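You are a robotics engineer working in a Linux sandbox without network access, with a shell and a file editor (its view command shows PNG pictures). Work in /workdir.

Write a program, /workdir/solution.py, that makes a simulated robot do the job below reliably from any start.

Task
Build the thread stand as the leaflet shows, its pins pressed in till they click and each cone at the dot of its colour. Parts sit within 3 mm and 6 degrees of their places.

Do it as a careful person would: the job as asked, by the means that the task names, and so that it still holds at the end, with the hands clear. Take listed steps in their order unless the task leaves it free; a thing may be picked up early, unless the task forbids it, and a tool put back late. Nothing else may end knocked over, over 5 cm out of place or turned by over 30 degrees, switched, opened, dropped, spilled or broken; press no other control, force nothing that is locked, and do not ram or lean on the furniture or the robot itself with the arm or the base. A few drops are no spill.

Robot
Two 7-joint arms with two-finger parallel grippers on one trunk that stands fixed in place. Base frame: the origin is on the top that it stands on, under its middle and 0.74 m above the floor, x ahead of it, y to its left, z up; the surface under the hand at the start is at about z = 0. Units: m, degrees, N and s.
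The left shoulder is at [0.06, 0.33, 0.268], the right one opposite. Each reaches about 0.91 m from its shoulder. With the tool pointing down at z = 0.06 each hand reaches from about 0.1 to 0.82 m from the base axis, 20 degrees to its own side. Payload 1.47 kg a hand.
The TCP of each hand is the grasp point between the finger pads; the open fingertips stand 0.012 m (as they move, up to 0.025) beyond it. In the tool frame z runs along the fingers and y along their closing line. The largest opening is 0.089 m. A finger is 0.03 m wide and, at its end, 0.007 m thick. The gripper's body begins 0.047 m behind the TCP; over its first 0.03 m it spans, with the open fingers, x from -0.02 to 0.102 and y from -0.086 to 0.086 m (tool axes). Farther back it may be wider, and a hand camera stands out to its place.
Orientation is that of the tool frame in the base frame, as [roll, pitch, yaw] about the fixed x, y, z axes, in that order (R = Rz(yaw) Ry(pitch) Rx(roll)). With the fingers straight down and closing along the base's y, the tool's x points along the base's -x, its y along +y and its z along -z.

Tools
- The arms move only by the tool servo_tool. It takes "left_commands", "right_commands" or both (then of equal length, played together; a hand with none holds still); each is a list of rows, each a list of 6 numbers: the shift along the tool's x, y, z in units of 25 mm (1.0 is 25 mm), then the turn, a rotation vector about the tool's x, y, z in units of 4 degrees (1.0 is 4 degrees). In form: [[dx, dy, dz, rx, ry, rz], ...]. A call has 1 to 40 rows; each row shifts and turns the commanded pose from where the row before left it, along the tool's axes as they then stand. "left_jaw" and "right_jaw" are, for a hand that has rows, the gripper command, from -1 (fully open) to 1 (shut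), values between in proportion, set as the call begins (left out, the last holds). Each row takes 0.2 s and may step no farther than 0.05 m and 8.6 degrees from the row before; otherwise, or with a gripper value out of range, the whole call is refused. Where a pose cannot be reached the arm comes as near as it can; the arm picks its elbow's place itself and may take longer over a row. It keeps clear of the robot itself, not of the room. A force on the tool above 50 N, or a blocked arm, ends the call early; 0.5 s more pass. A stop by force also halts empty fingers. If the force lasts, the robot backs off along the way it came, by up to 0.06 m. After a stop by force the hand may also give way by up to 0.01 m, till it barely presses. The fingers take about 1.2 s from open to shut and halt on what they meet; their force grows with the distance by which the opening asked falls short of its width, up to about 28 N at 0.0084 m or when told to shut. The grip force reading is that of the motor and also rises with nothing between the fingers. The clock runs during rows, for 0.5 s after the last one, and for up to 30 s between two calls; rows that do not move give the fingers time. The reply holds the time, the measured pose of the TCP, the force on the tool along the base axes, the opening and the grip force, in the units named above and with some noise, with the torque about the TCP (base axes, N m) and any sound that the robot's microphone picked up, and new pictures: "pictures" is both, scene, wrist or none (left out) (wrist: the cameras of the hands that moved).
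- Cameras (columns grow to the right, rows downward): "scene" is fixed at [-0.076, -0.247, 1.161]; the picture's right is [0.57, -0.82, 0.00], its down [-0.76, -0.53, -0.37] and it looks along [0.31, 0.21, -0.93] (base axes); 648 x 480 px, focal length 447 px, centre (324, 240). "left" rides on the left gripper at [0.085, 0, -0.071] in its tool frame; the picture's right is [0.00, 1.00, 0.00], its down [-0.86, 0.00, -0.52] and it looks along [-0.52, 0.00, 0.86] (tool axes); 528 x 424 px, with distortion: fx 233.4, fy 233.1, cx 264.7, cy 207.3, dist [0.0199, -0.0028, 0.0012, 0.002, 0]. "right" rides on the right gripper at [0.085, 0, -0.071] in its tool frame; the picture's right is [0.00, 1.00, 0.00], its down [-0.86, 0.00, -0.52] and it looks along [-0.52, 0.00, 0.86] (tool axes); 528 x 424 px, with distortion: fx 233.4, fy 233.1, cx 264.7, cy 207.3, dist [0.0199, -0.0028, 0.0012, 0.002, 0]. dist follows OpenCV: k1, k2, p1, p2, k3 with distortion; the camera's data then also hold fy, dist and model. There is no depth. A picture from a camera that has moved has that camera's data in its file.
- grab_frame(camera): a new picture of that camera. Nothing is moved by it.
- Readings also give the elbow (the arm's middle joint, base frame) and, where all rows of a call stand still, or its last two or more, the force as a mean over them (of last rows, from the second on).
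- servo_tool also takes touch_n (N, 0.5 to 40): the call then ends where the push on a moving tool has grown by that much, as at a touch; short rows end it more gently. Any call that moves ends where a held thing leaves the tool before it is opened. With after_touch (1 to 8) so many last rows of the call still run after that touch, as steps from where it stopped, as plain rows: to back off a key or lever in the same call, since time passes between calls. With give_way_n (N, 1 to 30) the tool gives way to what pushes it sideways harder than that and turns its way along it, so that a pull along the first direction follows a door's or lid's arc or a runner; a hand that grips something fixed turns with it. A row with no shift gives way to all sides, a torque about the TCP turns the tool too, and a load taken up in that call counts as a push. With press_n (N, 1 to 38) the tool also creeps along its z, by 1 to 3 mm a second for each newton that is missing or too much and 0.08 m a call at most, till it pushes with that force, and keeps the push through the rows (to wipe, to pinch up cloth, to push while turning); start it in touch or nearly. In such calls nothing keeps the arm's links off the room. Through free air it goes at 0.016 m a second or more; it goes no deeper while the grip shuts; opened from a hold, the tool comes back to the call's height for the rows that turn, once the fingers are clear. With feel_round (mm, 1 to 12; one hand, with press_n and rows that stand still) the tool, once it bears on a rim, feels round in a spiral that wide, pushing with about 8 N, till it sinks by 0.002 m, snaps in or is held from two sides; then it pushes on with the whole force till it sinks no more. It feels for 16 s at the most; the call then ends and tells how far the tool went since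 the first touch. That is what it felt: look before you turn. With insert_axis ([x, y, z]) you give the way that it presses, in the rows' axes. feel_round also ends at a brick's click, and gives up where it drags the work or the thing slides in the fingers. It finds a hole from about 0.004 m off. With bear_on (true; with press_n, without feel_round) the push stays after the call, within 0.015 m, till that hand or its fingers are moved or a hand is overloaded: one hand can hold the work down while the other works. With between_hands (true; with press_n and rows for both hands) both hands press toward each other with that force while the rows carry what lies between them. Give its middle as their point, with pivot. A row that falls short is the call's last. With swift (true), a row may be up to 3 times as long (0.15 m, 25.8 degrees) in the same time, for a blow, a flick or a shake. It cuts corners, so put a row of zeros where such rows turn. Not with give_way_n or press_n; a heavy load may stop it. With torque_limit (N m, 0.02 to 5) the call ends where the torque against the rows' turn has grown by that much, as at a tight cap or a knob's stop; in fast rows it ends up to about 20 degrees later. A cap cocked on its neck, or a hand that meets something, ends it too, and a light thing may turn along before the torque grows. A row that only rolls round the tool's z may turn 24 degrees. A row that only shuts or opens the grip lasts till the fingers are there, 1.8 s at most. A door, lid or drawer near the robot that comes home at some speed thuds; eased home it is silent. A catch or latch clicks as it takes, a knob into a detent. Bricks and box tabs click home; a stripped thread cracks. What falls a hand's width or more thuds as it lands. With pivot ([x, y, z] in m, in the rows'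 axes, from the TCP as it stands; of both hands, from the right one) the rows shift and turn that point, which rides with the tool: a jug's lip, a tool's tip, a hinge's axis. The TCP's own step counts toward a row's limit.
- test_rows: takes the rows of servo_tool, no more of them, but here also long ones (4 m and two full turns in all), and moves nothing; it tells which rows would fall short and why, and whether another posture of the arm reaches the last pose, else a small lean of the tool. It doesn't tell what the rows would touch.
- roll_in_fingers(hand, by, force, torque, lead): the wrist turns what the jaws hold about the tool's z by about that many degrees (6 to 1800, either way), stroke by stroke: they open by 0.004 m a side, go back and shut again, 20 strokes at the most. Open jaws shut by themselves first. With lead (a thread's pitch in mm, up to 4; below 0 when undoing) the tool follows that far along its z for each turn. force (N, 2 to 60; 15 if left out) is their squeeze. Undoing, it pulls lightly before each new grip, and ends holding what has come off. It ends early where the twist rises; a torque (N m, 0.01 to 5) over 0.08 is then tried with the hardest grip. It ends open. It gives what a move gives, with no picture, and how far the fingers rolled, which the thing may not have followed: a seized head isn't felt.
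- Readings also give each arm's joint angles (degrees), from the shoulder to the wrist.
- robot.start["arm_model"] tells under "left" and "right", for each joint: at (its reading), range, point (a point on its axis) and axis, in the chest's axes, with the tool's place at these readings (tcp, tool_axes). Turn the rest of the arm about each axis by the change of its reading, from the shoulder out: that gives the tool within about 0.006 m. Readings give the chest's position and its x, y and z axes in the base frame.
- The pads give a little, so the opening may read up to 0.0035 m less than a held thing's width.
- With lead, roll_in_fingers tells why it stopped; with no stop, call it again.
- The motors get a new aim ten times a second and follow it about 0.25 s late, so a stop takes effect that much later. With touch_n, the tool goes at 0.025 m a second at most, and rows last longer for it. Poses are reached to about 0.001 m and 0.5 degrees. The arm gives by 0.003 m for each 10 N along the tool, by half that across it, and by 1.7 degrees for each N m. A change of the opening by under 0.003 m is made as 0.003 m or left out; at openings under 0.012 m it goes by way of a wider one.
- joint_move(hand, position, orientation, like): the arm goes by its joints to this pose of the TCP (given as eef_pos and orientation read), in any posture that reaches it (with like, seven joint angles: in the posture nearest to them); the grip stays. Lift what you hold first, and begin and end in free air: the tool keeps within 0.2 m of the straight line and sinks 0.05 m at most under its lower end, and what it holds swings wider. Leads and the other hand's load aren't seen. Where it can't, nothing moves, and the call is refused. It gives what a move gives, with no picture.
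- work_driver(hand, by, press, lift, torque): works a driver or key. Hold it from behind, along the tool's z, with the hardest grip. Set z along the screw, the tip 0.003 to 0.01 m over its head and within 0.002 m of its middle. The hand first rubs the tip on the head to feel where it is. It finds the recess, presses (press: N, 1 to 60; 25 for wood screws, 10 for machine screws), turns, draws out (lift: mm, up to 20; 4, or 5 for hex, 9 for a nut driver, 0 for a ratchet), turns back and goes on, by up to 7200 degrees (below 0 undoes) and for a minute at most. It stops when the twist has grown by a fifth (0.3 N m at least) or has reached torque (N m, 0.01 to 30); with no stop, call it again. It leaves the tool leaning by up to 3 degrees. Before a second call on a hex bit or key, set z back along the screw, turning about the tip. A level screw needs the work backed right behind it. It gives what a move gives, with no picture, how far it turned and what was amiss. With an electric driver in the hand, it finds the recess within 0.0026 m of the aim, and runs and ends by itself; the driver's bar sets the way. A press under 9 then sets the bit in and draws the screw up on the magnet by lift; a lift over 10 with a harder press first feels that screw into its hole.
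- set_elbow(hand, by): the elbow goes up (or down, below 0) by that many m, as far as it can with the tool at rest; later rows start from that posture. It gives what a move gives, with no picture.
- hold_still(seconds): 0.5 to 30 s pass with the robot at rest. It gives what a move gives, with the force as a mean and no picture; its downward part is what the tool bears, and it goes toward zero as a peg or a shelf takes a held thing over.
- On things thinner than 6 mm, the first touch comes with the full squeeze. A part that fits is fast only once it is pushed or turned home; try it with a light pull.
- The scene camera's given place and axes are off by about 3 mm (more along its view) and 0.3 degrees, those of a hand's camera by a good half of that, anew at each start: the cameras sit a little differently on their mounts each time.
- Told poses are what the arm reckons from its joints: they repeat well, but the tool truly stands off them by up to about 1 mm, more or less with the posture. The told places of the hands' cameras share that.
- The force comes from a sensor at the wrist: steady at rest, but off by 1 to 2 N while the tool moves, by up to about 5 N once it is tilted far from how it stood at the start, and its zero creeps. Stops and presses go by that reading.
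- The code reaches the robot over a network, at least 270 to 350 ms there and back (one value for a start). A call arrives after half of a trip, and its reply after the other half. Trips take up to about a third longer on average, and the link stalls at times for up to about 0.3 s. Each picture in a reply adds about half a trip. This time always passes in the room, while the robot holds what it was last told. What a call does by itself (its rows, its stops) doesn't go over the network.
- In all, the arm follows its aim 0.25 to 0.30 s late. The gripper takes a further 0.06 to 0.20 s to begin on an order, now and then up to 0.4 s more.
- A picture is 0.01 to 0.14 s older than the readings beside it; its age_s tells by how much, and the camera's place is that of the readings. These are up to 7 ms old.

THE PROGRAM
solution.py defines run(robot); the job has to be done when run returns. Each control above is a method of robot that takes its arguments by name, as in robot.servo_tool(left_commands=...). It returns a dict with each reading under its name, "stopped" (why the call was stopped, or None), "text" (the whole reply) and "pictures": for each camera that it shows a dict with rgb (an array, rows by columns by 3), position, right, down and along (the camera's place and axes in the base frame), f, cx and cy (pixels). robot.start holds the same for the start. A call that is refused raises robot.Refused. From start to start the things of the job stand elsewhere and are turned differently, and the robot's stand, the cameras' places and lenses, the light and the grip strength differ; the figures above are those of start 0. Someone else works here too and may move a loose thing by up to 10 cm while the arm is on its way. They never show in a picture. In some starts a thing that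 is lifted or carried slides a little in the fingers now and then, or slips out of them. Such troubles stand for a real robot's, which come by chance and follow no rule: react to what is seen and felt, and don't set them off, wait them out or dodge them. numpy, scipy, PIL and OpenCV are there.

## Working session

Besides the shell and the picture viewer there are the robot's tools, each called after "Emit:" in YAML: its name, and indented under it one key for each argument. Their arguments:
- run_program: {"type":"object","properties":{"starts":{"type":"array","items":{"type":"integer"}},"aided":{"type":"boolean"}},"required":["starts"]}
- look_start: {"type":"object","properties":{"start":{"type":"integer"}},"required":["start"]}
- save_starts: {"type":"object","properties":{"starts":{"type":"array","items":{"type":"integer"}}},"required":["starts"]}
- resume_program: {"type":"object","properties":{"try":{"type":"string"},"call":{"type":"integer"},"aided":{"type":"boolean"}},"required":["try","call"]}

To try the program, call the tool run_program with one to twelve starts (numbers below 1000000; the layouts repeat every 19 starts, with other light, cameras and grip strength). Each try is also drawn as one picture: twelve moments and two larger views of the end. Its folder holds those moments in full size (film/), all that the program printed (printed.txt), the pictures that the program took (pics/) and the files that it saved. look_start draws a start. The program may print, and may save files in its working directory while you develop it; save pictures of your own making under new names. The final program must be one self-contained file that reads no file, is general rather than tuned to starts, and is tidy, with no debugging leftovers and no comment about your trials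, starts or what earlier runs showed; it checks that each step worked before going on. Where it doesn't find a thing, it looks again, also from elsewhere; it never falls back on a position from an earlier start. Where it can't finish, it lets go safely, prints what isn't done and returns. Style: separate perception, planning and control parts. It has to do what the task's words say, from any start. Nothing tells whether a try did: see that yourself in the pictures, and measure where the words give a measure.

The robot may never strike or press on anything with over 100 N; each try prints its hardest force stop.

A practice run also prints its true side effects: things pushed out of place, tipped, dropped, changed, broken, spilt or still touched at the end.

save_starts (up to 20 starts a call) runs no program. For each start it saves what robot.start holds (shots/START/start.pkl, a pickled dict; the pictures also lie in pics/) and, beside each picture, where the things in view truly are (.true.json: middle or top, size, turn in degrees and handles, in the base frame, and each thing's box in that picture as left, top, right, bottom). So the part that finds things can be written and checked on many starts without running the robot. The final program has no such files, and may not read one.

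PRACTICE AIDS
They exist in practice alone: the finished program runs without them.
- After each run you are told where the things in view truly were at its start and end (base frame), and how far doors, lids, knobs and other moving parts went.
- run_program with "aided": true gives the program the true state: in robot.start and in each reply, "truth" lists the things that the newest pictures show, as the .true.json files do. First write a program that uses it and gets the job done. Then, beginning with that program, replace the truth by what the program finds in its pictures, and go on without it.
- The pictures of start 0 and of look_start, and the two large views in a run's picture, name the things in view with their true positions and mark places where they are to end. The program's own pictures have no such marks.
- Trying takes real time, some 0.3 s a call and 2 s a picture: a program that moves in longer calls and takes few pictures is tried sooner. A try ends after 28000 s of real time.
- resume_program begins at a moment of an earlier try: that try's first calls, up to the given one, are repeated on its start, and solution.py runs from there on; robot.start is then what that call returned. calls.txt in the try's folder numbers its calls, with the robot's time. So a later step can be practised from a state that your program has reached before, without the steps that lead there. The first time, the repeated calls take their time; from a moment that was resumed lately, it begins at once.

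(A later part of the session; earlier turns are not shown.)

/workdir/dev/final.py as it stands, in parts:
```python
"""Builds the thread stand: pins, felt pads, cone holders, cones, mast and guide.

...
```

```bash
cd /workdir/dev; cat p6_survey.py p3d_scene.py
```

```text
# =====================================================================================
# The job: looking around
# =====================================================================================

SEARCH_PATCHES = {PIN_BOARD: ((0.22, 0.05), (0.48, 0.58)), CONE_BOARD: ((0.22, -0.62), (0.48, -0.1)),
                  BASE: ((0.12, -0.32), (0.48, 0.28))}
SCANS = {PIN_BOARD: ((PAD, HOLDER), ((-0.03, 0), (0.05, 0.15), (0.05, -0.05))),
         CONE_BOARD: ((CONE, GUIDE), ((-0.11, -0.1), (-0.11, 0.12), (0.04, 0)))}


class NotFound(Stuck):
    """The whole table has been searched in vain."""


class Survey:
    """Finds out where things are, at the start and whenever one is not where it was."""

    def __init__(self, crew):
        self.crew, self.scene = crew, crew.scene
        self.lost = []
        self.missed, self.false_leads = [], []

    def take_stock(self):
        crew, scene = self.crew, self.scene
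        wall = (crew.arms[0].spheres() @ vec(0, 1, 0, 1)).max() + 0.012
        crew.unseen = [block((0.2, -1, 0), (1, 1, 0.22)), block((0.52, -1, 0), (1, 1, 0.29)),
                       block((-2, wall, -1), (2, 2, 2))]
        views = [crew.view(arm) for arm in crew.arms if arm.hand in arm.readings["pictures"]]
        for kind, (low, high) in SEARCH_PATCHES.items():
            self.find_fixture(kind, vec(*low), vec(*high), views)
            scene.furnish()
            crew.unseen = crew.unseen[:1]
        crew.unseen = [block((0.1, -1, 0), (1, 1, 0.12))]
        for arm in crew.arms:
            self.calibrate(arm)
        for board, (kinds, offsets) in SCANS.items():
            middle = scene.fixtures[board].pose.p
            views = crew.views_of(middle, offsets)
            if views:
                scene.adjust_board(views, board)
                scene.furnish()
                for kind in kinds:
                    scene.spot(views, kind, middle - vec(0.07, 0, 0), 0.33)
        for board, (kinds, _) in SCANS.items():
            for kind in kinds:
                self.hunt(kind, scene.fixtures[board].pose.p, lambda: scene.missing(kind) <= 0)
        crew.unseen = []

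    def find_fixture(self, kind, low, high, views):
        """Looks for the base or a board in the views so far, then from more places over its patch."""
        if self.scene.spot_fixture(views, kind, low, high):
            return
        middle = vec(*(low + high) / 2, 0)
        for offset in ((0, 0), (0, -0.12), (0, 0.12), (-0.08, 0), (0.06, -0.06), (0.06, 0.06)):
            for view in self.crew.views_of(middle, [offset], 0.45):
                views.append(view)
                if self.scene.spot_fixture([view], kind, low, high):
                    return
        raise Stuck(f"the {kind.name} is nowhere to be seen")

    def calibrate(self, arm):
        """Learns how the hand's camera sits on its mount by looking at the base from all sides."""
        scene = self.scene
        for _ in range(3):
            yaw, middle = np.degrees(scene.base.yaw), scene.base @ vec(0, -0.03, PLATE_TOP)
            views = [self.crew.look_at(arm, middle, distance, [yaw + side + k for k in (-20, 0, 20)], (lean, 15))
                     for side, lean, distance in ((0, 28, 0.25), (90, 0, 0.27), (180, 28, 0.25), (270, 0, 0.27))]
            views = [view for view in views if view]
            mount, fit = fit_mount(views, DOT_EDGES + BOSS_HOLES, scene.base)
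            if len(views) > 1 and fit.support >= 0.72:
                arm.mount = mount
                scene.move_fixture(BASE, fit.pose)
                tint = scene.read_dots(views)
                if scene.dot_hues:
                    arm.tint = tint
                    return
            self.find_anew(BASE)
        raise Stuck(f"the {arm.hand} camera does not make out the base's dots")

    def note_gone(self, thing):
        """A part is not where it was; if it stood in a slot, its board may have been moved."""
        thing.support = 0.0
        self.lost.append((thing.kind, thing.middle))
        if thing.rest == IN_SLOT:
            self.lost.append((SLOTS[thing.kind][0], thing.middle))

    def has_missed(self, thing):
        return any(thing.is_like(other) for other in self.missed)

    def note_missed(self, thing):
        """A hand has not found a part; a lying rod that is missed twice in one place is a false lead."""
        if self.has_missed(thing):
            self.false_leads.append(thing)
        self.missed.append(thing)
        self.note_gone(thing)

    def note_dropped(self, thing):
        self.scene.note_dropped(thing)
        self.lost.append((thing.kind, thing.middle))

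    def find(self, kind, hue, near):
        """The parts of a kind and hue, nearest to a point first. If none is known, the table is searched twice."""
        self.look_for_lost()
        for least in (SURE, DOUBTFUL):
            self.hunt(kind, near, lambda: self.scene.at_hand(kind, hue), least=least)
            if not self.scene.at_hand(kind, hue):
                self.false_leads = []
        things = self.scene.at_hand(kind, hue)
        if not things:
            raise NotFound(f"no {kind.name} is to be seen")
        return sorted(things, key=lambda thing: norm(thing.middle - near))

    def look_for_lost(self):
        while self.lost:
            kind, point = self.lost.pop()
            if kind in self.scene.fixtures:
                self.find_anew(kind)
            else:
                self.hunt(kind, point, lambda: self.scene.missing(kind) <= 0, 0.3)
                self.scene.forget_unsure(kind)

    def find_anew(self, kind):
        middle = self.scene.fixtures[kind].pose.p
        self.find_fixture(kind, middle[:2] - 0.16, middle[:2] + 0.16, [])
        views = [] if kind is BASE else self.views_across(middle)
        if views:
            self.scene.adjust_board(views, kind)

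    def views_across(self, point):
        """Two views of a point from opposite sides."""
        offset = (rot_z(self.crew.random.uniform(0, np.pi)) @ EX)[:2] * 0.07
        return self.crew.views_of(point, (offset, -offset), 0.3)

    def hunt(self, kind, point, found, reach=1.0, least=SURE):
        """Searches the table for parts of a kind, outwards from a point, until found() holds.

        Hints of a lying rod are followed up if they have the `least` support."""
        board, point = self.scene.fixtures[PIN_BOARD].pose.p, point * vec(1, 1, 0)
        grid = [board + vec(x, y, 0) for x in (-0.24, -0.06, 0.12) for y in np.arange(0.16, -1.0, -0.18)]
        spots = [spot for spot in grid if norm(spot - point) < reach]
        for spot in [point] + sorted(spots, key=lambda spot: norm(spot - point)):
            if found():
                return
            views = self.views_across(spot)
            if views:
                self.scene.spot(views, kind, spot, 0.2)
            if kind in SLOTS and not found():
                hints = [hint for view in views for hint in self.scene.hints(view, kind, spot, 0.2)]
                for hint in sorted(hints, key=lambda hint: -hint.support):
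                    if hint.support >= least and not found() and not any(map(hint.is_like, self.false_leads)):
                        self.examine(hint)

    def examine(self, hint):
        """Looks from several sides at what may be a lying rod, until it proves to be one or a false lead."""
        heading, views = np.degrees(frame_of(hint).yaw), []
        for side in (65, 245, 115, 295):
            view = self.crew.view_of(hint.middle, 0.26, heading + side + vec(-20, 0, 20), (5, 15))
            views += [view] if view else []
            if view and len(views) > 1 and self.scene.confirm(views, hint):
                return
        self.false_leads.append(hint)


# =====================================================================================
# Perception: what stands where
# =====================================================================================

SURE, DOUBTFUL = 0.55, 0.35  # support above which a thing is taken as found, and below which as gone


def levelled(pose, z=0.0):
    return Pose((*pose.p[:2], z), rot_z(pose.yaw))


def overlap(thing, solids):
    """How deep the core of a thing lies in any of the solids."""
    core = thing.pose @ thing.kind.hull[:, :3]
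    return max((-(solid.distance(core) - 0.5 * thing.kind.hull[:, 3]).min() for solid in solids), default=-1.0)


class Scene:
    """The base, the two boards, the loose parts and the parts built so far (these in the base's frame)."""

    def __init__(self):
        self.fixtures = {}
        self.furniture = []
        self.loose = []
        self.built = []
        self.dot_hues = []

    @property
    def base(self):
        return self.fixtures[BASE].pose

    def in_place(self, thing):
        return thing.placed(self.base) if thing in self.built else thing

    def at_station(self, x):
        return [thing for thing in self.built if abs(thing.pose.p[0] - x) < 0.02]

    def is_built(self, kind, x):
        return any(thing.kind is kind for thing in self.at_station(x))

    def solids(self, *left_out):
        """The solids of all loose and built parts."""
        return [solid for thing in self.loose + self.built if thing not in left_out
                for solid in self.in_place(thing).solids]

    def covers(self, *left_out):
        """The solids of the parts whose places are sure."""
        return self.solids(*left_out, *[thing for thing in self.loose if thing.support < DOUBTFUL])

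    def screens(self, *left_out):
        """What may hide a part: the other parts, the furniture, and what stands up from the base and the boards."""
        raised = [solid for thing in self.fixtures.values() for solid in thing.solids[1:]]
        return self.covers(*left_out) + self.furniture + raised

    def supports(self):
        return [TABLE] + [solid for thing in self.fixtures.values() for solid in thing.solids]

    def level_at(self, point, margin=0.0):
        """Height of the table, board, pin rack or base plate under a point."""
        plates = [solid for kind, thing in self.fixtures.items() for solid in thing.solids[:1 + (kind is PIN_BOARD)]]
        foot = vec(*point[:2], 0.004)[None]
        return max([2 * plate.half[2] for plate in plates if plate.distance(foot) <= margin], default=0.0)

    def levels_under(self, thing):
        return sorted({self.level_at(point, 0.004) for point in thing.pose @ thing.kind.hull[:, :3]})

    def is_on_table(self, points, border=0.0):
        """Which points lie over the table, that far inside its near and right edges."""
        right = self.fixtures[PIN_BOARD].pose.p[1] - TABLE_WIDTH_FROM_PIN_BOARD
        return (points[..., 0] > 0.02 + border) & (points[..., 1] > right + border)

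    def room_at(self, points, level=BOARD_TOP):
        """How far points are from anything that stands up from a level."""
        solids = self.solids() + self.furniture + COLUMNS + HEAD_POST + self.supports()
        tall = [solid for solid in solids if solid.pose.p[2] + np.abs(solid.pose.R[2]) @ solid.half > level + 0.003]
        return np.min([solid.distance(points) for solid in tall], 0)

    def open_spots(self, kind, near, count=6):
        """Level places, nearest to a point first, with room for a part and for a hand around it."""
        grid = np.array([(x, y, 0.03) for x in np.arange(0.18, 0.5, 0.03) for y in np.arange(-0.6, 0.6, 0.03)])
        grid = grid[self.is_on_table(grid, 0.14)]
        boards = [self.fixtures[board].solids[0] for board in (PIN_BOARD, CONE_BOARD)]
        edge = np.min([np.abs(replace(board, half=board.half + EZ).distance(grid)) for board in boards], 0)
        costs = (np.linalg.norm((grid - near)[:, :2], axis=1) + 50 * np.maximum(kind.half_length - edge, 0)
                 + 10 * np.maximum(kind.half_length + 0.07 - self.room_at(grid), 0))
        spots = []
        for spot in grid[np.argsort(costs)]:
            if len(spots) < count and all(norm((spot - other)[:2]) > 0.08 for other in spots):
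                spots.append(vec(*spot[:2], self.level_at(spot)))
        return spots

    def ways_out(self, pad, count=4):
        """The shifts, best first, that slide a pad along its level to a place with more room."""
        level, rated = self.level_at(pad.middle), []
        for side, length in itertools.product(np.radians(range(0, 360, 20)), (0.02, 0.04, 0.07)):
            way = length * rot_z(side) @ EX
            room = self.room_at(np.linspace(pad.middle, pad.middle + way, 5), level)
            levels = {self.level_at(pad.middle + way + shift[:3]) for shift in shifts(0.009)}
            if levels == {level} and room.min() > min(room[0], pad.kind.half_length) - 0.002:
                rated.append((0.1 * length - min(room[-1], 0.08), way))
        return [way for _, way in sorted(rated, key=lambda pair: pair[0])[:count]]

    @contextlib.contextmanager
    def without(self, things):
        """The scene as it would be with some loose parts taken away."""
        loose, self.loose = self.loose, [thing for thing in self.loose if thing not in things]
        try:
            yield
        finally:
            self.loose = loose

    def missing(self, kind):
        """How many parts of a kind are neither built in nor known to lie somewhere."""
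        return NEEDED[kind] - sum(t.kind is kind for t in self.built) - len(self.at_hand(kind))

    def at_hand(self, kind, hue=None):
        return [t for t in self.loose if t.kind is kind and t.support >= DOUBTFUL and hue in (None, t.hue)]

    # ---- base and boards

    def spot_fixture(self, views, kind, low, high):
        """Searches a patch of the table for the base or a board."""
        found = [refit([view], thing, 2 * kind.cell, 0.004, self.covers())
                 for view in views for thing in candidates([view], kind, "standing", low, high, 6)]
        found = [thing for thing in found if thing.seen >= 0.6 * len(kind.outline)]
        found = [thing for thing in found if thing.support >= (0.8 if kind is BASE else 0.62)]
        if found:
            self.move_fixture(kind, max(found, key=weight_of).pose)
        return bool(found)

    def furnish(self):
        """Places the walls, the leaflet and the tub, which stand around the pin board."""
        self.furniture = [solid.moved(Pose(self.fixtures[PIN_BOARD].pose.p)) for solid in AROUND_PIN_BOARD]

    def move_fixture(self, kind, pose):
        """Notes a new place of the base or a board; what stands in a board's slots goes along."""
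        pose, before = levelled(pose), self.fixtures.get(kind)
        for part, (board, slots) in SLOTS.items():
            if board is kind and before is None:
                self.loose += [Thing(part, pose @ slot, IN_SLOT, 1.0) for slot in slots]
            elif board is kind:
                for thing in self.loose:
                    if thing.kind is part and thing.rest == IN_SLOT:
                        thing.pose = pose @ min(slots, key=lambda slot: norm(before.pose @ slot.p - thing.pose.p))
        self.fixtures[kind] = Thing(kind, pose)

    def adjust_board(self, views, kind):
        """Fits a board to close views, from its known place and from those near it that the views suggest."""
        board = self.fixtures[kind]
        guesses = [board] + candidates(views, kind, "standing", board.pose.p[:2] - 0.08, board.pose.p[:2] + 0.08, 4)
        best = max((refit(views, guess, 0.006, 0.001, self.covers()) for guess in guesses), key=weight_of)
        if best.support >= SURE:
            self.move_fixture(kind, best.pose)

    def sight_base(self, views, screens=()):
        """The base as these views show it from its known place."""
        return refit(views, self.fixtures[BASE], 0.002, 0.001, self.covers() + list(screens),
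                     BASE.outline + BOSS_HOLES)

    def anchor(self, view, base, screens=()):
        """Shifts a view's camera so that it sees the base at a given pose; tells whether the base was clear in it."""
        seen = self.sight_base([view], screens)
        view.pose = base @ seen.pose.inv() @ view.pose
        return seen.seen >= 40 and seen.support >= SURE

    def read_dots(self, views):
        """Notes the hues of the dots, and returns the camera's tint, which the pale plate gives away."""
        tint = np.median(colours_of(views, PLATE_FACE, self.base), 0) / PLATE_COLOUR
        hues = [hue_of(colours_of(views, dot, self.base) / tint, 0.1) for dot in DOTS]
        if None not in hues:
            self.dot_hues = hues
        return tint

    # ---- built parts

    def sight_top(self, views, mast, base):
        """How far the top of the built mast, which has some play, stands aside of the base's middle."""
        thing = mast.placed(base)
        fit = fit_outline(views, MAST.outline, thing.pose, vec(0.0003, 0.0003, 0.0005, 0.02, 0.02, 0),
                          thing.pose, (4, 2, 1.5), self.covers(mast))
        if fit.support >= SURE and fit.seen >= 10:
            mast.pose = base.inv() @ fit.pose
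        return base.R @ (mast.pose @ vec(0, 0, MAST.height) * vec(1, 1, 0))

    def sight_built(self, views, thing):
        """A part that has just been let go, as the views show it: in its seat, or stuck above it."""
        placed = thing.placed(self.base)
        base = self.sight_base(views, placed.solids)
        base = base.pose if base.support >= DOUBTFUL else self.base
        placed, starts = thing.placed(base), [vec(0, 0, rise, 0, 0, 0) for rise in (0, 0.006, 0.012)]
        seen = refit_widely(views, placed, Pose(placed.middle), vec(0.002, 0.002, 0.003, 0.03, 0.03, 0.02), starts,
                            self.covers(*self.at_station(thing.pose.p[0])))
        return seen.placed(base.inv())

    # ---- loose parts

    def _dot_hue_of(self, views, cone):
        hue = hue_of(colours_of(views, THREAD, cone.pose), 0.3)
        if hue is not None:
            nearest = min(self.dot_hues, key=lambda dot: hue_gap(dot, hue))
            if hue_gap(nearest, hue) < 30:
                return nearest
        return None

    def note_dropped(self, thing):
        """A part that has left a hand may stand right below, until it has been seen somewhere."""
        lowest = (thing.pose @ np.outer([0, thing.kind.height], EZ))[:, 2].min()
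        self.loose.append(Thing(thing.kind, thing.pose.raised(self.level_at(thing.middle) - lowest), DROPPED))

    def forget_unsure(self, kind):
        self.loose = [thing for thing in self.loose if thing.kind is not kind or thing.support >= DOUBTFUL]

    def sight_loose(self, views, thing, shift, screens):
        """A loose part as the views show it near its known place."""
        if thing.rest in thing.kind.rests:
            return self._borne(refit(views, thing, shift, 0.001, screens, tilt=0.02))
        if thing.rest == IN_BASE:
            play = vec(0.001, 0.001, 0.003, 0.06, 0.06, 0)
            return refit_widely(views, thing, Pose(thing.pose.p + 0.008 * EZ), play, tilts(0.1), screens)
        return refit_widely(views, thing, frame_of(thing), play_of(thing, 0.001, 0.0005, 0.005), shifts(0.005), screens)

    def _borne(self, thing):
        """A resting part, raised as far as it seems to be sunk in what bears it."""
        flat = laid_flat(thing, self.level_at(thing.middle))
        return replace(thing, pose=thing.pose.raised(max(flat.middle[2] - thing.middle[2], 0)))

    def _settled(self, views, thing, screens):
        """A resting part lies flat, unless it clearly leans on an edge or on another part."""
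        levels = self.levels_under(thing)
        if len(levels) > 1 or levels == [PLATE_TOP]:
            play = play_of(thing, 0.002, 0.004, 0.1)
            thing = refit_widely(views, thing, frame_of(thing), play, tilts(0.13, 0.005), screens)
        flat = refit(views, laid_flat(thing, self.level_at(thing.middle)), 0.001, screens=screens)
        return self._borne(likeliest(flat, [thing], 0.08))

    def _upright_rods(self, kind):
        """A pin or mast in each place where one may stand: in a hole, or the mast about where it was dropped."""
        board, slots = SLOTS[kind]
        rods = [Thing(kind, self.fixtures[board].pose @ slot, IN_SLOT) for slot in slots]
        if kind is PIN:
            return rods + [Thing(kind, self.base @ Pose((x, 0, z)), IN_BASE)
                           for x in STATIONS if not self.at_station(x) for z in (0.021, 0.026)]
        dropped = [levelled(thing.pose, thing.pose.p[2]) for thing in self.loose
                   if thing.kind is kind and thing.rest == DROPPED and thing.pose.axis[2] > 0.9]
        return rods + [Thing(kind, pose.shifted(start[:3]), DROPPED) for pose in dropped for start in shifts(0.012)]

    def spot(self, views, kind, centre, radius):
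        """Searches the table around a point for parts of a kind, but for lying rods; keeps the best of all known."""
        if kind in SLOTS:
            guesses = [thing for thing in self._upright_rods(kind) if norm((thing.middle - centre)[:2]) < radius]
        else:
            guesses = [replace(thing, pose=thing.pose.raised(self.level_at(thing.middle))) for rest in kind.rests
                       for level in ((0, RACK_TOP) if kind is PAD else (0,))
                       for thing in candidates(views, kind, rest, centre[:2] - radius, centre[:2] + radius, 8, level)]
        screens = self.screens(*[thing for thing in self.loose if thing.kind is kind])
        found = []
        for guess in guesses:
            thing = self.sight_loose(views, guess, 2 * kind.cell, screens)
            if thing.rest in kind.rests:
                thing = self._settled(views, thing, screens)
            if kind is CONE:
                thing.hue = self._dot_hue_of(views, thing)
            if thing.support >= SURE and thing.seen >= 0.25 * len(kind.outline) and (
                    kind is not CONE or thing.hue is not None):
                found.append(thing)
        self._keep_best(kind, found)

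    def hints(self, view, kind, centre, radius):
        """What one view shows around a point that may be a lying rod of a kind, the likeliest first."""
        screens = self.screens()
        walls = self.furniture + HEAD_POST + COLUMNS
        hints = []
        for rod in sorted((lying_pins if kind is PIN else lying_masts)(view, centre, radius), key=lambda t: -t.support):
            core = rod.pose @ kind.hull[:, :3]
            if (rod.support >= DOUBTFUL and np.abs(rod.middle - centre)[:2].max() < radius
                    and self.is_on_table(rod.middle) and not any(rod.is_like(hint) for hint in hints)
                    and np.median(np.min([wall.distance(core) for wall in walls], 0)) > 0.002
                    and hidden_by(screens, view.pose.p, core).mean() < 0.6):
                hints.append(rod)
        return hints

    def _rods_behind(self, sightings):
        """Where a rod may lie by several (view, rod) sightings: where two cross, or where one meets a level."""
        for view, rod in sightings:
            for level in (0, BOARD_TOP, PLATE_TOP):
                lowered = slid_to_level(view, rod, level)
                if level <= self.level_at(lowered.middle) + 0.001:
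                    yield lowered
        yield from filter(None, map(crossed, itertools.combinations(sightings, 2)))

    def confirm(self, views, hint):
        """Notes a lying rod if close views from several sides agree on one about a hint; tells whether they do."""
        kind, screens = hint.kind, self.screens() + self.fixtures[BASE].solids[:1]
        sightings = [(view, rod) for view in views for rod in self.hints(view, kind, hint.middle, 0.04)[:2]]
        rods = [refit(views, rod, 0.003, 0.003, screens, tilt=0.05) for rod in self._rods_behind(sightings)]
        fits = [self._borne(refit(views, way, 0.002, 0.002, screens, tilt=0.03))
                for rod in sorted(rods, key=weight_of)[-3:] for way in ways_to_lie(self._borne(rod))]
        fits = [less_run_on(views, fit, screens) for fit in fits if overlap(fit, self.supports()) < 0.001]
        if not fits:
            return False
        best = self._settled(views, max(fits, key=weight_of), screens)
        if less_run_on(views, best, screens).support < 0.5 or not shows_both_sides(views, best, screens):
            return False
        self._keep_best(kind, [best])
        return best in self.loose

    def _keep_best(self, kind, found):
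        built = [thing for thing in self.built if thing.kind is kind]
        others = [thing for thing in self.loose if thing.kind is not kind]
        taken = self.furniture + HEAD_POST + COLUMNS + self.solids(*self.loose)
        kept = []
        for thing in sorted(found + [t for t in self.loose if t.kind is kind], key=lambda t: -t.support):
            rivals = kept + [t for t in others if t.support > thing.support]
            if (len(kept) + len(built) < NEEDED[kind]
                    and overlap(thing, taken + [solid for t in rivals for solid in t.solids]) < 0
                    and (thing.hue is None or thing.hue not in [t.hue for t in kept + built])):
                kept.append(thing)
        self.loose = others + kept

    def check(self, view, but):
        """The loose parts, but for one, that the view should show and does not."""
        gone = []
        for thing in self.loose:
            if (thing is not but and thing.kind not in SLOTS and thing.support >= DOUBTFUL
                    and norm(thing.middle - view.pose.p) < 0.35 and view.shows(thing.middle[None], border=25)):
                seen = refit([view], thing, 0.003, 0.001, self.screens(thing))
                if seen.seen >= 0.3 * len(thing.kind.outline) and seen.support < 0.25:
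                    gone.append(thing)
        return gone
```

```bash
cd /workdir; f(){ awk '/spool pin 4: done/{f=1} f' runs/027_start$1/trace.txt | grep -v "sight_base\|begin \|post_watcher\|feel_to 20N\|close_on\| take " | sed 's/^   \. //; s/felt pad/pad/g' | awk '{k=$0; sub(/^#[0-9]+ /,"",k); if(k!=p)print; p=k}' | cut -c1-170; }; f 160 | tail -n +62 | head -50; echo ======; f 162 | head -100
```

```text
#349 spot pad/st [269.3 146.2  21. ] s0.91/78
#353 spot pad/st [269.2 146.3  21. ] s0.93/71
#377 spot pad/st [269.2 146.3  21. ] s0.93/71; pad/st [415.3  31.9  35.9] s0.56/39
#380 sight pad/st [269.1 146.4  21. ] s0.88/38 d [-0.1  0.1  0. ] up1.00 TRUE[-0.1  1.6  0. ] t0
#381 sight pad/st [269.1 146.3  21.3] s0.84/66 d [-0.1 -0.1  0.3] up1.00 TRUE[-0.1  1.7 -0.3] t0
#382 feel_to 5N left 0.1 z 0.0409 F[-0.6, -0.4, 1.2] w0.0722
#394 refit_held pad d[-1.6 -1.2  1. ] r[ 0.6 -1.1  0.3] foot[ 1.9 -0.9 -1. ] s0.66/182 TRUE[-0.1  1.2  0.6] t1
#397 feel_to 5N left -0.5 z 0.1307 F[-1.0, -0.7, 1.1] w0.0496
#398 feel_to 5N left -0.4 z 0.0698 F[-1.1, -0.6, 0.8] w0.0496
#401 sight_built pad 2v d[ 0.4 -0.4  0.2] tilt 0.6 s0.76/83 TRUE[-0.5  2.1  0. ] t0
pad 3: done
#405 sight pad/st [413.7  27.4  34.9] s0.51/40 d [-1.5 -4.5 -1. ] up1.00 TRUE[ 6.3 11.6 -7.9] t12
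#406 sight pad/st [414.5  30.   30.9] s0.41/71 d [ 0.8  2.6 -4. ] up1.00 TRUE[ 5.5  9.  -3.9] t12
#407 feel_to 5N left 3.6 z 0.0446 F[-1.1, 0.0, 3.3] w0.0725
pad 4: the fingers met something on their way to the pad
#414 spot pad/st [414.5  30.   30.9] s0.00/39
Giving up: no pad is to be seen. Not done: pad 4, cone holder 1, cone holder 2, cone holder 3, cone holder 4, cone 1, cone 2, cone 3, cone 4, mast, guide.
======
spool pin 4: done
#138 sight pad/st [284.5 260.1  13.3] s0.95/40 d [ 0.2 -0.4  0.3] up1.00 TRUE[-1.5 -0.1 -0.3] t0
#139 sight pad/st [284.4 260.   13. ] s0.91/81 d [-0.2 -0.  -0.3] up1.00 TRUE[-1.4 -0.   0. ] t0
#140 feel_to 5N left -0.2 z 0.0324 F[-0.1, 0.3, 0.2] w0.0721
pad 1: the pad has slipped out of the left hand
#149 spot pad/st [196.8 260.2  13. ] s0.94/40; pad/st [284.6 370.6  13. ] s0.91/114; pad/st [196.5 371.   13. ] s0.88/125; pad/st [294.3 246.9  13. ] s0.88/72
#151 sight pad/st [294.  246.9  13.2] s0.96/42 d [-0.2 -0.   0.2] up1.00 TRUE[-1.   0.1 -0.2] t0
#152 sight pad/st [293.8 246.8  13.2] s0.91/84 d [-0.3 -0.   0.1] up1.00 TRUE[-0.8  0.2 -0.2] t0
#153 feel_to 5N left -0.1 z 0.0327 F[-0.3, 0.3, 0.0] w0.0721
#161 feel_to 3N left -0.4 z 0.1466 F[-0.1, 0.4, -0.1] w0.0496
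INJECT #161 plate [-0.1  0.   0. ] pad [346.2  11.7 126.3]
pad 1: the pad has slipped out of the left hand
#170 sight_built pad 2v d[ 1.5 -0.1  5.9] tilt 0.8 s0.13/75
#174 spot pad/st [196.8 260.2  13. ] s0.94/40; pad/st [284.6 370.6  13. ] s0.91/114; pad/st [347.1  11.5  21.1] s0.90/81; pad/st [196.5 371.   13. ] s0.88/125
#182 sight pad/st [196.2 260.3  13.2] s0.96/41 d [-0.6  0.1  0.2] up1.00 TRUE[-1.2 -0.3 -0.2] t0
#183 sight pad/st [196.1 260.1  13. ] s0.92/83 d [-0.1 -0.2 -0.2] up1.00 TRUE[-1.1 -0.1 -0. ] t0
#184 feel_to 5N left 0.2 z 0.0328 F[-0.3, 0.3, -0.2] w0.0721
   REFUSED joint_move it found no way there; nothing moved
#201 refit_held pad d[-0.4 -0.3 -0.2] r[-0.1 -0.2 -0. ] foot[-0.3  0.4  0.2] s0.60/196 TRUE[-0.4 -0.6 -0.8] t1
#204 feel_to 5N left -0.0 z 0.1303 F[-0.4, 0.4, -0.1] w0.0488
#205 feel_to 5N left -0.7 z 0.0686 F[-0.2, 0.2, -0.2] w0.0488
#208 sight_built pad 2v d[-0.2  0.5  3.6] tilt 3.7 s0.58/84 TRUE[-0.2 -0.8  5. ] t11
pad 1: done
#215 sight pad/st [284.5 370.5  13.3] s0.94/42 d [-0.2 -0.1  0.3] up1.00 TRUE[-1.5 -0.5 -0.3] t0
#216 sight pad/st [284.4 370.4  13.4] s0.92/84 d [-0.1 -0.1  0.1] up1.00 TRUE[-1.4 -0.4 -0.4] t0
#217 feel_to 5N left -0.1 z 0.0329 F[-0.4, 0.3, -0.3] w0.0724
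INJECT #222 rack pad [449.7 308.   61.5]
pad 2: the pad has slipped out of the left hand
#230 spot pad/st [196.5 371.   13. ] s0.88/125; pad/st [450.  308.2  42. ] s0.71/81
#238 spot pad/st [196.5 371.   13. ] s0.88/125; pad/st [449.7 308.4  42. ] s0.75/60
#247 spot pad/st [196.8 370.4  13. ] s0.90/83; pad/st [449.7 308.4  42. ] s0.75/60
#257 sight pad/st [450.3 308.5  42. ] s0.82/41 d [0.5 0.1 0. ] up1.00 TRUE[-1.3 -0.5 -1. ] t0
#258 sight pad/st [450.2 308.4  42. ] s0.82/82 d [-0.1 -0.1  0. ] up1.00 TRUE[-1.2 -0.4 -1. ] t0
#259 feel_to 5N left -0.3 z 0.0537 F[-0.2, 0.1, -0.1] w0.0716
#264 feel_to 3N left 8.5 z 0.0234 F[0.0, 0.4, 0.5] w0.0496
#267 put_down [180.4 120.   10.5]
pad 2: the left hand cannot get to the place
#271 spot pad/st [196.8 370.4  13. ] s0.90/83; pad/st [180.4 120.1   4. ] s0.89/78
#275 spot pad/st [180.7 120.4   4. ] s0.94/79; pad/st [196.8 370.4  13. ] s0.90/83
#283 spot pad/st [180.7 120.4   4. ] s0.94/79; pad/st [196.9 370.3  13.1] s0.93/69
#299 sight pad/st [180.4 120.    4. ] s0.96/41 d [-0.3 -0.4  0. ] up1.00 TRUE[-1.4 -0.  -0. ] t0
#300 sight pad/st [180.4 120.    4.6] s0.94/84 d [-0.  -0.1  0.5] up1.00 TRUE[-1.4  0.  -0.6] t0
#301 feel_to 5N left -1.0 z 0.0231 F[-0.1, -0.1, -0.1] w0.0721
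#316 refit_held pad d[-0.2 -0.8  0.1] r[-0.2 -0.6 -0.3] foot[ 0.7  0.3 -0.1] s0.73/185 TRUE[-0.6 -0.3 -0.7] t1
#319 feel_to 5N left -0.1 z 0.1293 F[-0.2, 0.1, -0.3] w0.0488
#320 feel_to 5N left -0.3 z 0.0681 F[-0.2, 0.0, -0.3] w0.0488
#323 sight_built pad 2v d[-0.1  0.1  5.1] tilt 6.4 s0.65/85 TRUE[-0.4 -0.9  5. ] t11
pad 2: done
#332 sight pad/st [196.5 370.3  13. ] s0.97/40 d [-0.5  0.1 -0.1] up1.00 TRUE[-1.5 -0.3  0. ] t0
#333 sight pad/st [196.4 370.3  13.4] s0.93/82 d [-0.  -0.   0.4] up1.00 TRUE[-1.4 -0.3 -0.4] t0
#334 feel_to 5N left -0.9 z 0.0320 F[-0.2, 0.4, -0.3] w0.0721
#342 feel_to 3N left 0.1 z 0.1473 F[-0.5, 0.3, -0.3] w0.0488
INJECT #342 plate [0. 0. 0.] pad [242.5 -72.6 127.7]
pad 3: the pad has slipped out of the left hand
#357 sight_built pad 2v d[-0.6  2.9  0.5] tilt 0.8 s0.09/76 TRUE[ 32.3 -23.    0. ] t0
#361 spot pad/st [243.1 -71.4  21. ] s0.96/82
#365 spot pad/st [243.1 -71.4  21. ] s0.96/80
#399 sight pad/st [243.1 -71.4  21. ] s0.98/35 d [0.  0.1 0. ] up1.00 TRUE[-1.1 -0.6 -0. ] t0
#400 sight pad/st [243.1 -71.3  21.1] s0.91/67 d [0.1 0.1 0.1] up1.00 TRUE[-1.1 -0.7 -0.1] t0
#401 feel_to 5N left -0.1 z 0.0405 F[-0.8, 0.2, 0.4] w0.0621
#413 refit_held pad d[ 1.2 -0.  -0.9] r[-0.6  1.7 -0.1] foot[-1.3  0.5  0.9] s0.62/168 TRUE[ 0.6 -1.2 -1.1] t0
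#416 feel_to 5N left -0.2 z 0.1292 F[-0.6, 0.0, 0.6] w0.0488
#417 feel_to 5N left -0.1 z 0.0683 F[-0.5, 0.0, 0.5] w0.0488
#420 sight_built pad 2v d[-0.8  0.3 -0.9] tilt 0.4 s0.70/84 TRUE[-0.6 -0.7  0. ] t0
pad 3: done
#576 spot pad/st [ 334.9 -283.6   13. ] s0.81/24
#579 sight cone/st [ 331.9 -279.5   64.6] s0.82/79 d [0.2 0.7 0.6] up1.00 TRUE[-0.9 -0.5 -0.6] t0
#580 sight cone/st [ 332.  -279.1   64.9] s0.83/158 d [0.1 0.4 0.3] up1.00 TRUE[-1.  -0.9 -0.9] t0
#581 feel_to 5N left -0.4 z 0.1035 F[-0.4, 0.4, -0.1] w0.0597
#586 feel_to 3N left 2.9 z 0.0945 F[-0.1, 0.3, -0.1] w0.0423
#589 put_down [ 360.7 -149.9   55.9]
#593 spot cone/st [ 362.  -151.1   55. ] s0.87/164; cone/st [ 289.6 -382.5   64. ] s0.83/249; cone/st [ 175.7 -264.1   64. ] s0.81/217; cone/st [ 202.2 -392.9   64. ] s0.
#595 sight pad/st [ 335.4 -282.    13. ] s0.03/41 d [0.5 1.6 0. ] up1.00
pad 4: a pad is not where it was
#599 spot pad/st [ 334.9 -283.6   13. ] s0.00/24
Giving up: no pad is to be seen. Not done: pad 4, cone holder 1, cone holder 2, cone holder 3, cone holder 4, cone 1, cone 2, cone 3, cone 4, mast, guide.
```

```bash
cd /workdir; f(){ awk '/spool pin 4: done/{f=1} f' runs/027_start$1/trace.txt | grep -v "sight_base\|begin \|post_watcher\|feel_to 20N\|close_on\| take " | sed 's/^   \. //; s/felt pad/pad/g' | awk '{k=$0; sub(/^#[0-9]+ /,"",k); if(k!=p)print; p=k}' | cut -c1-150; }; f 165 | awk '/pad 4: done/{exit} 1' | grep -v "feel_to 5N left -\?0\.[0-9] z 0.03"; f 165 | grep "sight_built"|tail -10
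```

```text
spool pin 4: done
#147 sight pad/st [332.6 108.9  13.1] s0.94/41 d [-0.3 -0.4 -0.2] up1.00 TRUE[-0.6  1.1 -0.1] t0
#148 sight pad/st [332.6 109.1  13.1] s0.93/81 d [0.  0.2 0.1] up1.00 TRUE[-0.6  0.9 -0.1] t0
#156 feel_to 3N left -0.4 z 0.1480 F[-0.2, 0.0, 0.2] w0.05
INJECT #156 plate [-0.1  0.   0. ] pad [327.3 -76.2 127.7]
pad 1: the pad has slipped out of the left hand
#166 sight_built pad 2v d[-0.7 -3.   5.2] tilt 0.3 s0.09/79
#170 spot pad/st [327.3 -77.1  21.7] s0.97/78; pad/st [245.6 219.7  13. ] s0.91/84; pad/st [333.4 219.3  13. ] s0.88/121; pad/st [245.  109.6  13.4] s
#172 sight pad/st [327.5 -77.2  21.1] s0.97/33 d [ 0.2 -0.  -0.5] up1.00 TRUE[-0.5  1.2 -0.1] t0
#173 sight pad/st [327.3 -77.1  21.3] s0.94/56 d [-0.2  0.   0.1] up1.00 TRUE[-0.3  1.1 -0.3] t0
#174 feel_to 5N left -0.2 z 0.0400 F[-0.1, 0.1, 0.8] w0.0722
#186 refit_held pad d[-0.8 -0.   0.6] r[ 0.4 -0.6  0.1] foot[-0.1  0.9 -0.6] s0.63/189 TRUE[0.2 0.3 0.6] t1
#189 feel_to 5N left -0.1 z 0.1300 F[-0.3, 0.0, 0.6] w0.0492
#190 feel_to 5N left -0.4 z 0.0687 F[-0.2, 0.1, 0.6] w0.0492
#193 sight_built pad 2v d[-0.4  1.   1. ] tilt 1.4 s0.78/84 TRUE[1.1 1.2 0. ] t0
pad 1: done
#196 sight pad/st [244.8 109.3  13.4] s0.95/42 d [-0.1 -0.3  0. ] up1.00 TRUE[-0.8  0.7 -0.4] t0
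#197 sight pad/st [244.8 109.4  13.7] s0.89/84 d [-0.   0.   0.3] up1.00 TRUE[-0.8  0.6 -0.7] t0
INJECT #203 rack pad [496.1  95.   62.7]
pad 2: the pad has slipped out of the left hand
#211 spot pad/st [245.6 219.7  13. ] s0.91/84; pad/st [333.4 219.3  13. ] s0.88/121; pad/as [496.7  96.1  42. ] s0.00/0
#215 spot pad/st [245.6 219.7  13. ] s0.91/84; pad/st [333.4 219.3  13. ] s0.88/121; pad/st [495.7  94.5  42. ] s0.65/81
#217 sight pad/st [495.7  94.6  42. ] s0.79/42 d [-0.   0.1  0. ] up1.00 TRUE[ 0.3  0.4 -1. ] t0
#218 sight pad/st [495.7  94.5  42. ] s0.78/80 d [ 0.  -0.1  0. ] up1.00 TRUE[ 0.3  0.5 -1. ] t0
#219 feel_to 5N left 0.2 z 0.0618 F[-0.1, 0.0, 0.0] w0.0718
#231 refit_held pad d[-0.5  0.2  1.1] r[-0.1 -0.8  0.1] foot[ 0.1 -0.6 -1.1] s0.60/185 TRUE[0.4 0.8 0.1] t1
#234 feel_to 5N left -0.5 z 0.1311 F[0.0, 0.1, 0.2] w0.0492
#235 feel_to 5N left -0.2 z 0.0704 F[0.0, 0.1, 0.3] w0.0492
#238 sight_built pad 2v d[0.  0.2 0.2] tilt 1.2 s0.77/82 TRUE[-0.4  1.3  0. ] t0
pad 2: done
#241 sight pad/st [332.8 219.1  13.2] s0.92/41 d [-0.6 -0.1  0.2] up1.00 TRUE[ 0.2  0.9 -0.2] t0
#242 sight pad/st [332.7 219.   13.1] s0.89/81 d [-0.2 -0.2 -0.1] up1.00 TRUE[ 0.3  1.  -0.1] t0
#252 feel_to 3N left -0.0 z 0.1471 F[-0.1, 0.1, 0.1] w0.0492
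INJECT #252 plate [ 0.1 -0.   0. ] pad [ 278.5 -223.3  127.2]
pad 3: the pad has slipped out of the left hand
#262 sight_built pad 2v d[-0.5 -2.3  0.9] tilt 0.8 s0.20/81 TRUE[-37.8   3.    0. ] t0
#266 spot pad/st [ 278.4 -223.3   21.4] s0.97/76; pad/st [245.6 219.7  13. ] s0.91/84
#275 sight pad/st [245.3 218.9  13.3] s0.93/41 d [-0.3 -0.8  0.3] up1.00 TRUE[-0.3  1.1 -0.3] t0
#276 sight pad/st [245.4 218.8  13.9] s0.87/82 d [ 0.1 -0.1  0.6] up1.00 TRUE[-0.4  1.2 -0.9] t0
#295 refit_held pad d[-2.2  0.5  1.3] r[ 0.4 -1.6 -0.3] foot[-2.  -1.2 -1.3] s0.69/195 TRUE[0.4 0.8 0.4] t1
#298 feel_to 5N left -0.6 z 0.1315 F[-0.3, 0.1, -0.1] w0.0496
#299 feel_to 5N left -0.3 z 0.0708 F[-0.1, 0.0, 0.1] w0.0496
#302 sight_built pad 2v d[-0.3  1.3  6.9] tilt 4.7 s0.61/84 TRUE[1.6 0.3 6. ] t12
pad 3: done
#304 sight pad/st [ 278.4 -223.3   21.4] s0.00/0 d [0. 0. 0.] up1.00 TRUE[-0.4  0.3 -0.4] t0
#305 feel_to 5N left 1.3 z 0.0476 F[-0.7, 0.0, 0.2] w0.0
#306 feel_to 5N left 62.4 z 0.0481 F[-0.3, 0.0, 0.1] w0.0
#307 shove pad/st [ 278.4 -223.3   21.4] s0.00/76
#505 spot pad/st [ 307.8 -111.5   32.1] s0.59/36
#507 sight pad/st [ 310.7 -117.3   30. ] s0.52/33 d [ 2.9 -5.8 -2.1] up0.99 TRUE[ 5.3  2.3 -9. ] t0
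#508 sight pad/st [ 314.3 -116.2   23.2] s0.77/65 d [ 3.6  1.2 -6.8] up1.00 TRUE[ 1.7  1.2 -2.2] t0
pad 4: the pad lies otherwise than it seemed from afar
#512 sight pad/st [ 316.2 -116.9   22.1] s0.78/28 d [ 1.9 -0.7 -1.1] up1.00 TRUE[-0.2  1.9 -1.1] t0
#513 sight pad/st [ 316.  -115.8   21. ] s0.71/39 d [-0.3  1.1 -1.1] up1.00 TRUE[0.  0.8 0. ] t0
#514 feel_to 5N left -0.3 z 0.0425 F[-0.1, 0.6, 0.4] w0.0722
#523 feel_to 3N left 0.1 z 0.1515 F[-0.2, 0.5, 0.2] w0.0496
INJECT #523 plate [0.1 0.  0. ] pad [ 344.1 -277.3  127.8]
pad 4: the pad has slipped out of the right hand
#532 sight_built pad 2v d[-2.3  0.9  6. ] tilt 0.1 s0.12/75
#536 spot pad/st [ 344.5 -277.5   21.4] s0.90/78
#538 sight pad/st [ 344.5 -277.5   21.4] s0.00/0 d [0. 0. 0.] up1.00 TRUE[ 0.5  0.5 -0.4] t0
#539 feel_to 5N left 1.8 z 0.0480 F[-0.1, 0.9, 0.2] w0.0
#540 feel_to 5N left -0.1 z 0.0482 F[-0.4, 0.9, 0.4] w0.0
#541 shove pad/st [ 344.5 -277.5   21.4] s0.00/78
#545 spot pad/st [ 358.1 -290.7   21.3] s0.96/70
#547 sight pad/st [ 358.2 -290.7   21.2] s0.98/35 d [ 0.1 -0.  -0.1] up1.00 TRUE[-0.2  0.7 -0.2] t0
#548 sight pad/st [ 358.2 -290.8   21.2] s0.96/60 d [ 0.  -0.1  0. ] up1.00 TRUE[-0.2  0.8 -0.2] t0
#549 feel_to 5N left 0.8 z 0.0412 F[-0.2, 0.9, 0.3] w0.0722
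#562 refit_held pad d[ 1.1 -0.5 -1.7] r[-0.1  0.4  0.2] foot[-0.9 -0.8  1.7] s0.64/179 TRUE[ 1.   1.2 -1.5] t1
#565 feel_to 5N left -0.4 z 0.1284 F[-0.1, 0.8, 0.4] w0.0488
#566 feel_to 5N left -0.4 z 0.0674 F[-0.1, 0.9, 0.5] w0.0488
#569 sight_built pad 2v d[-0.   1.2 -0.1] tilt 1.8 s0.82/82 TRUE[1.5 0.6 0. ] t0
#588 sight_built cone holder 2v d[-1.3  1.2  5. ] tilt 0.2 s0.53/102 TRUE[0.1 0.4 0. ] t0
#607 sight_built cone holder 2v d[ 1.7 -1.4 -2.5] tilt 3.1 s0.50/102 TRUE[-0.8 -0.6  0. ] t2
#628 sight_built cone holder 2v d[-1.   1.1  8.2] tilt 1.0 s0.55/102 TRUE[ 1.2 -0.4  4. ] t1
#650 sight_built cone holder 2v d[-1.   1.5  6.5] tilt 1.3 s0.54/102 TRUE[-0.1  0.2  0. ] t1
#677 sight_built cone 2v d[0.4 0.3 1.6] tilt 0.7 s0.81/166 TRUE[ 0.8 -0.8 -0. ] t0
#702 sight_built cone 2v d[-0.3  0.2 -6.6] tilt 1.3 s0.60/166 TRUE[ 0.   0.8 -8. ] t0
#727 sight_built cone 2v d[-4.4 -2.3  9. ] tilt 0.4 s0.38/164 TRUE[3.8 0.7 6. ] t6
#751 sight_built cone 2v d[-0.5  0.7  0.3] tilt 0.9 s0.85/164 TRUE[1.3 1.4 0. ] t0
#777 sight_built mast 2v d[-0.6  1.4 -1.4] tilt 1.8 s0.83/80 TRUE[-1.3  0.2 -0. ] t0
#806 sight_built guide 2v d[ 0.6  0.2 -0.7] tilt 0.7 s0.82/110 TRUE[-0.3  0.8 -0. ] t0
```

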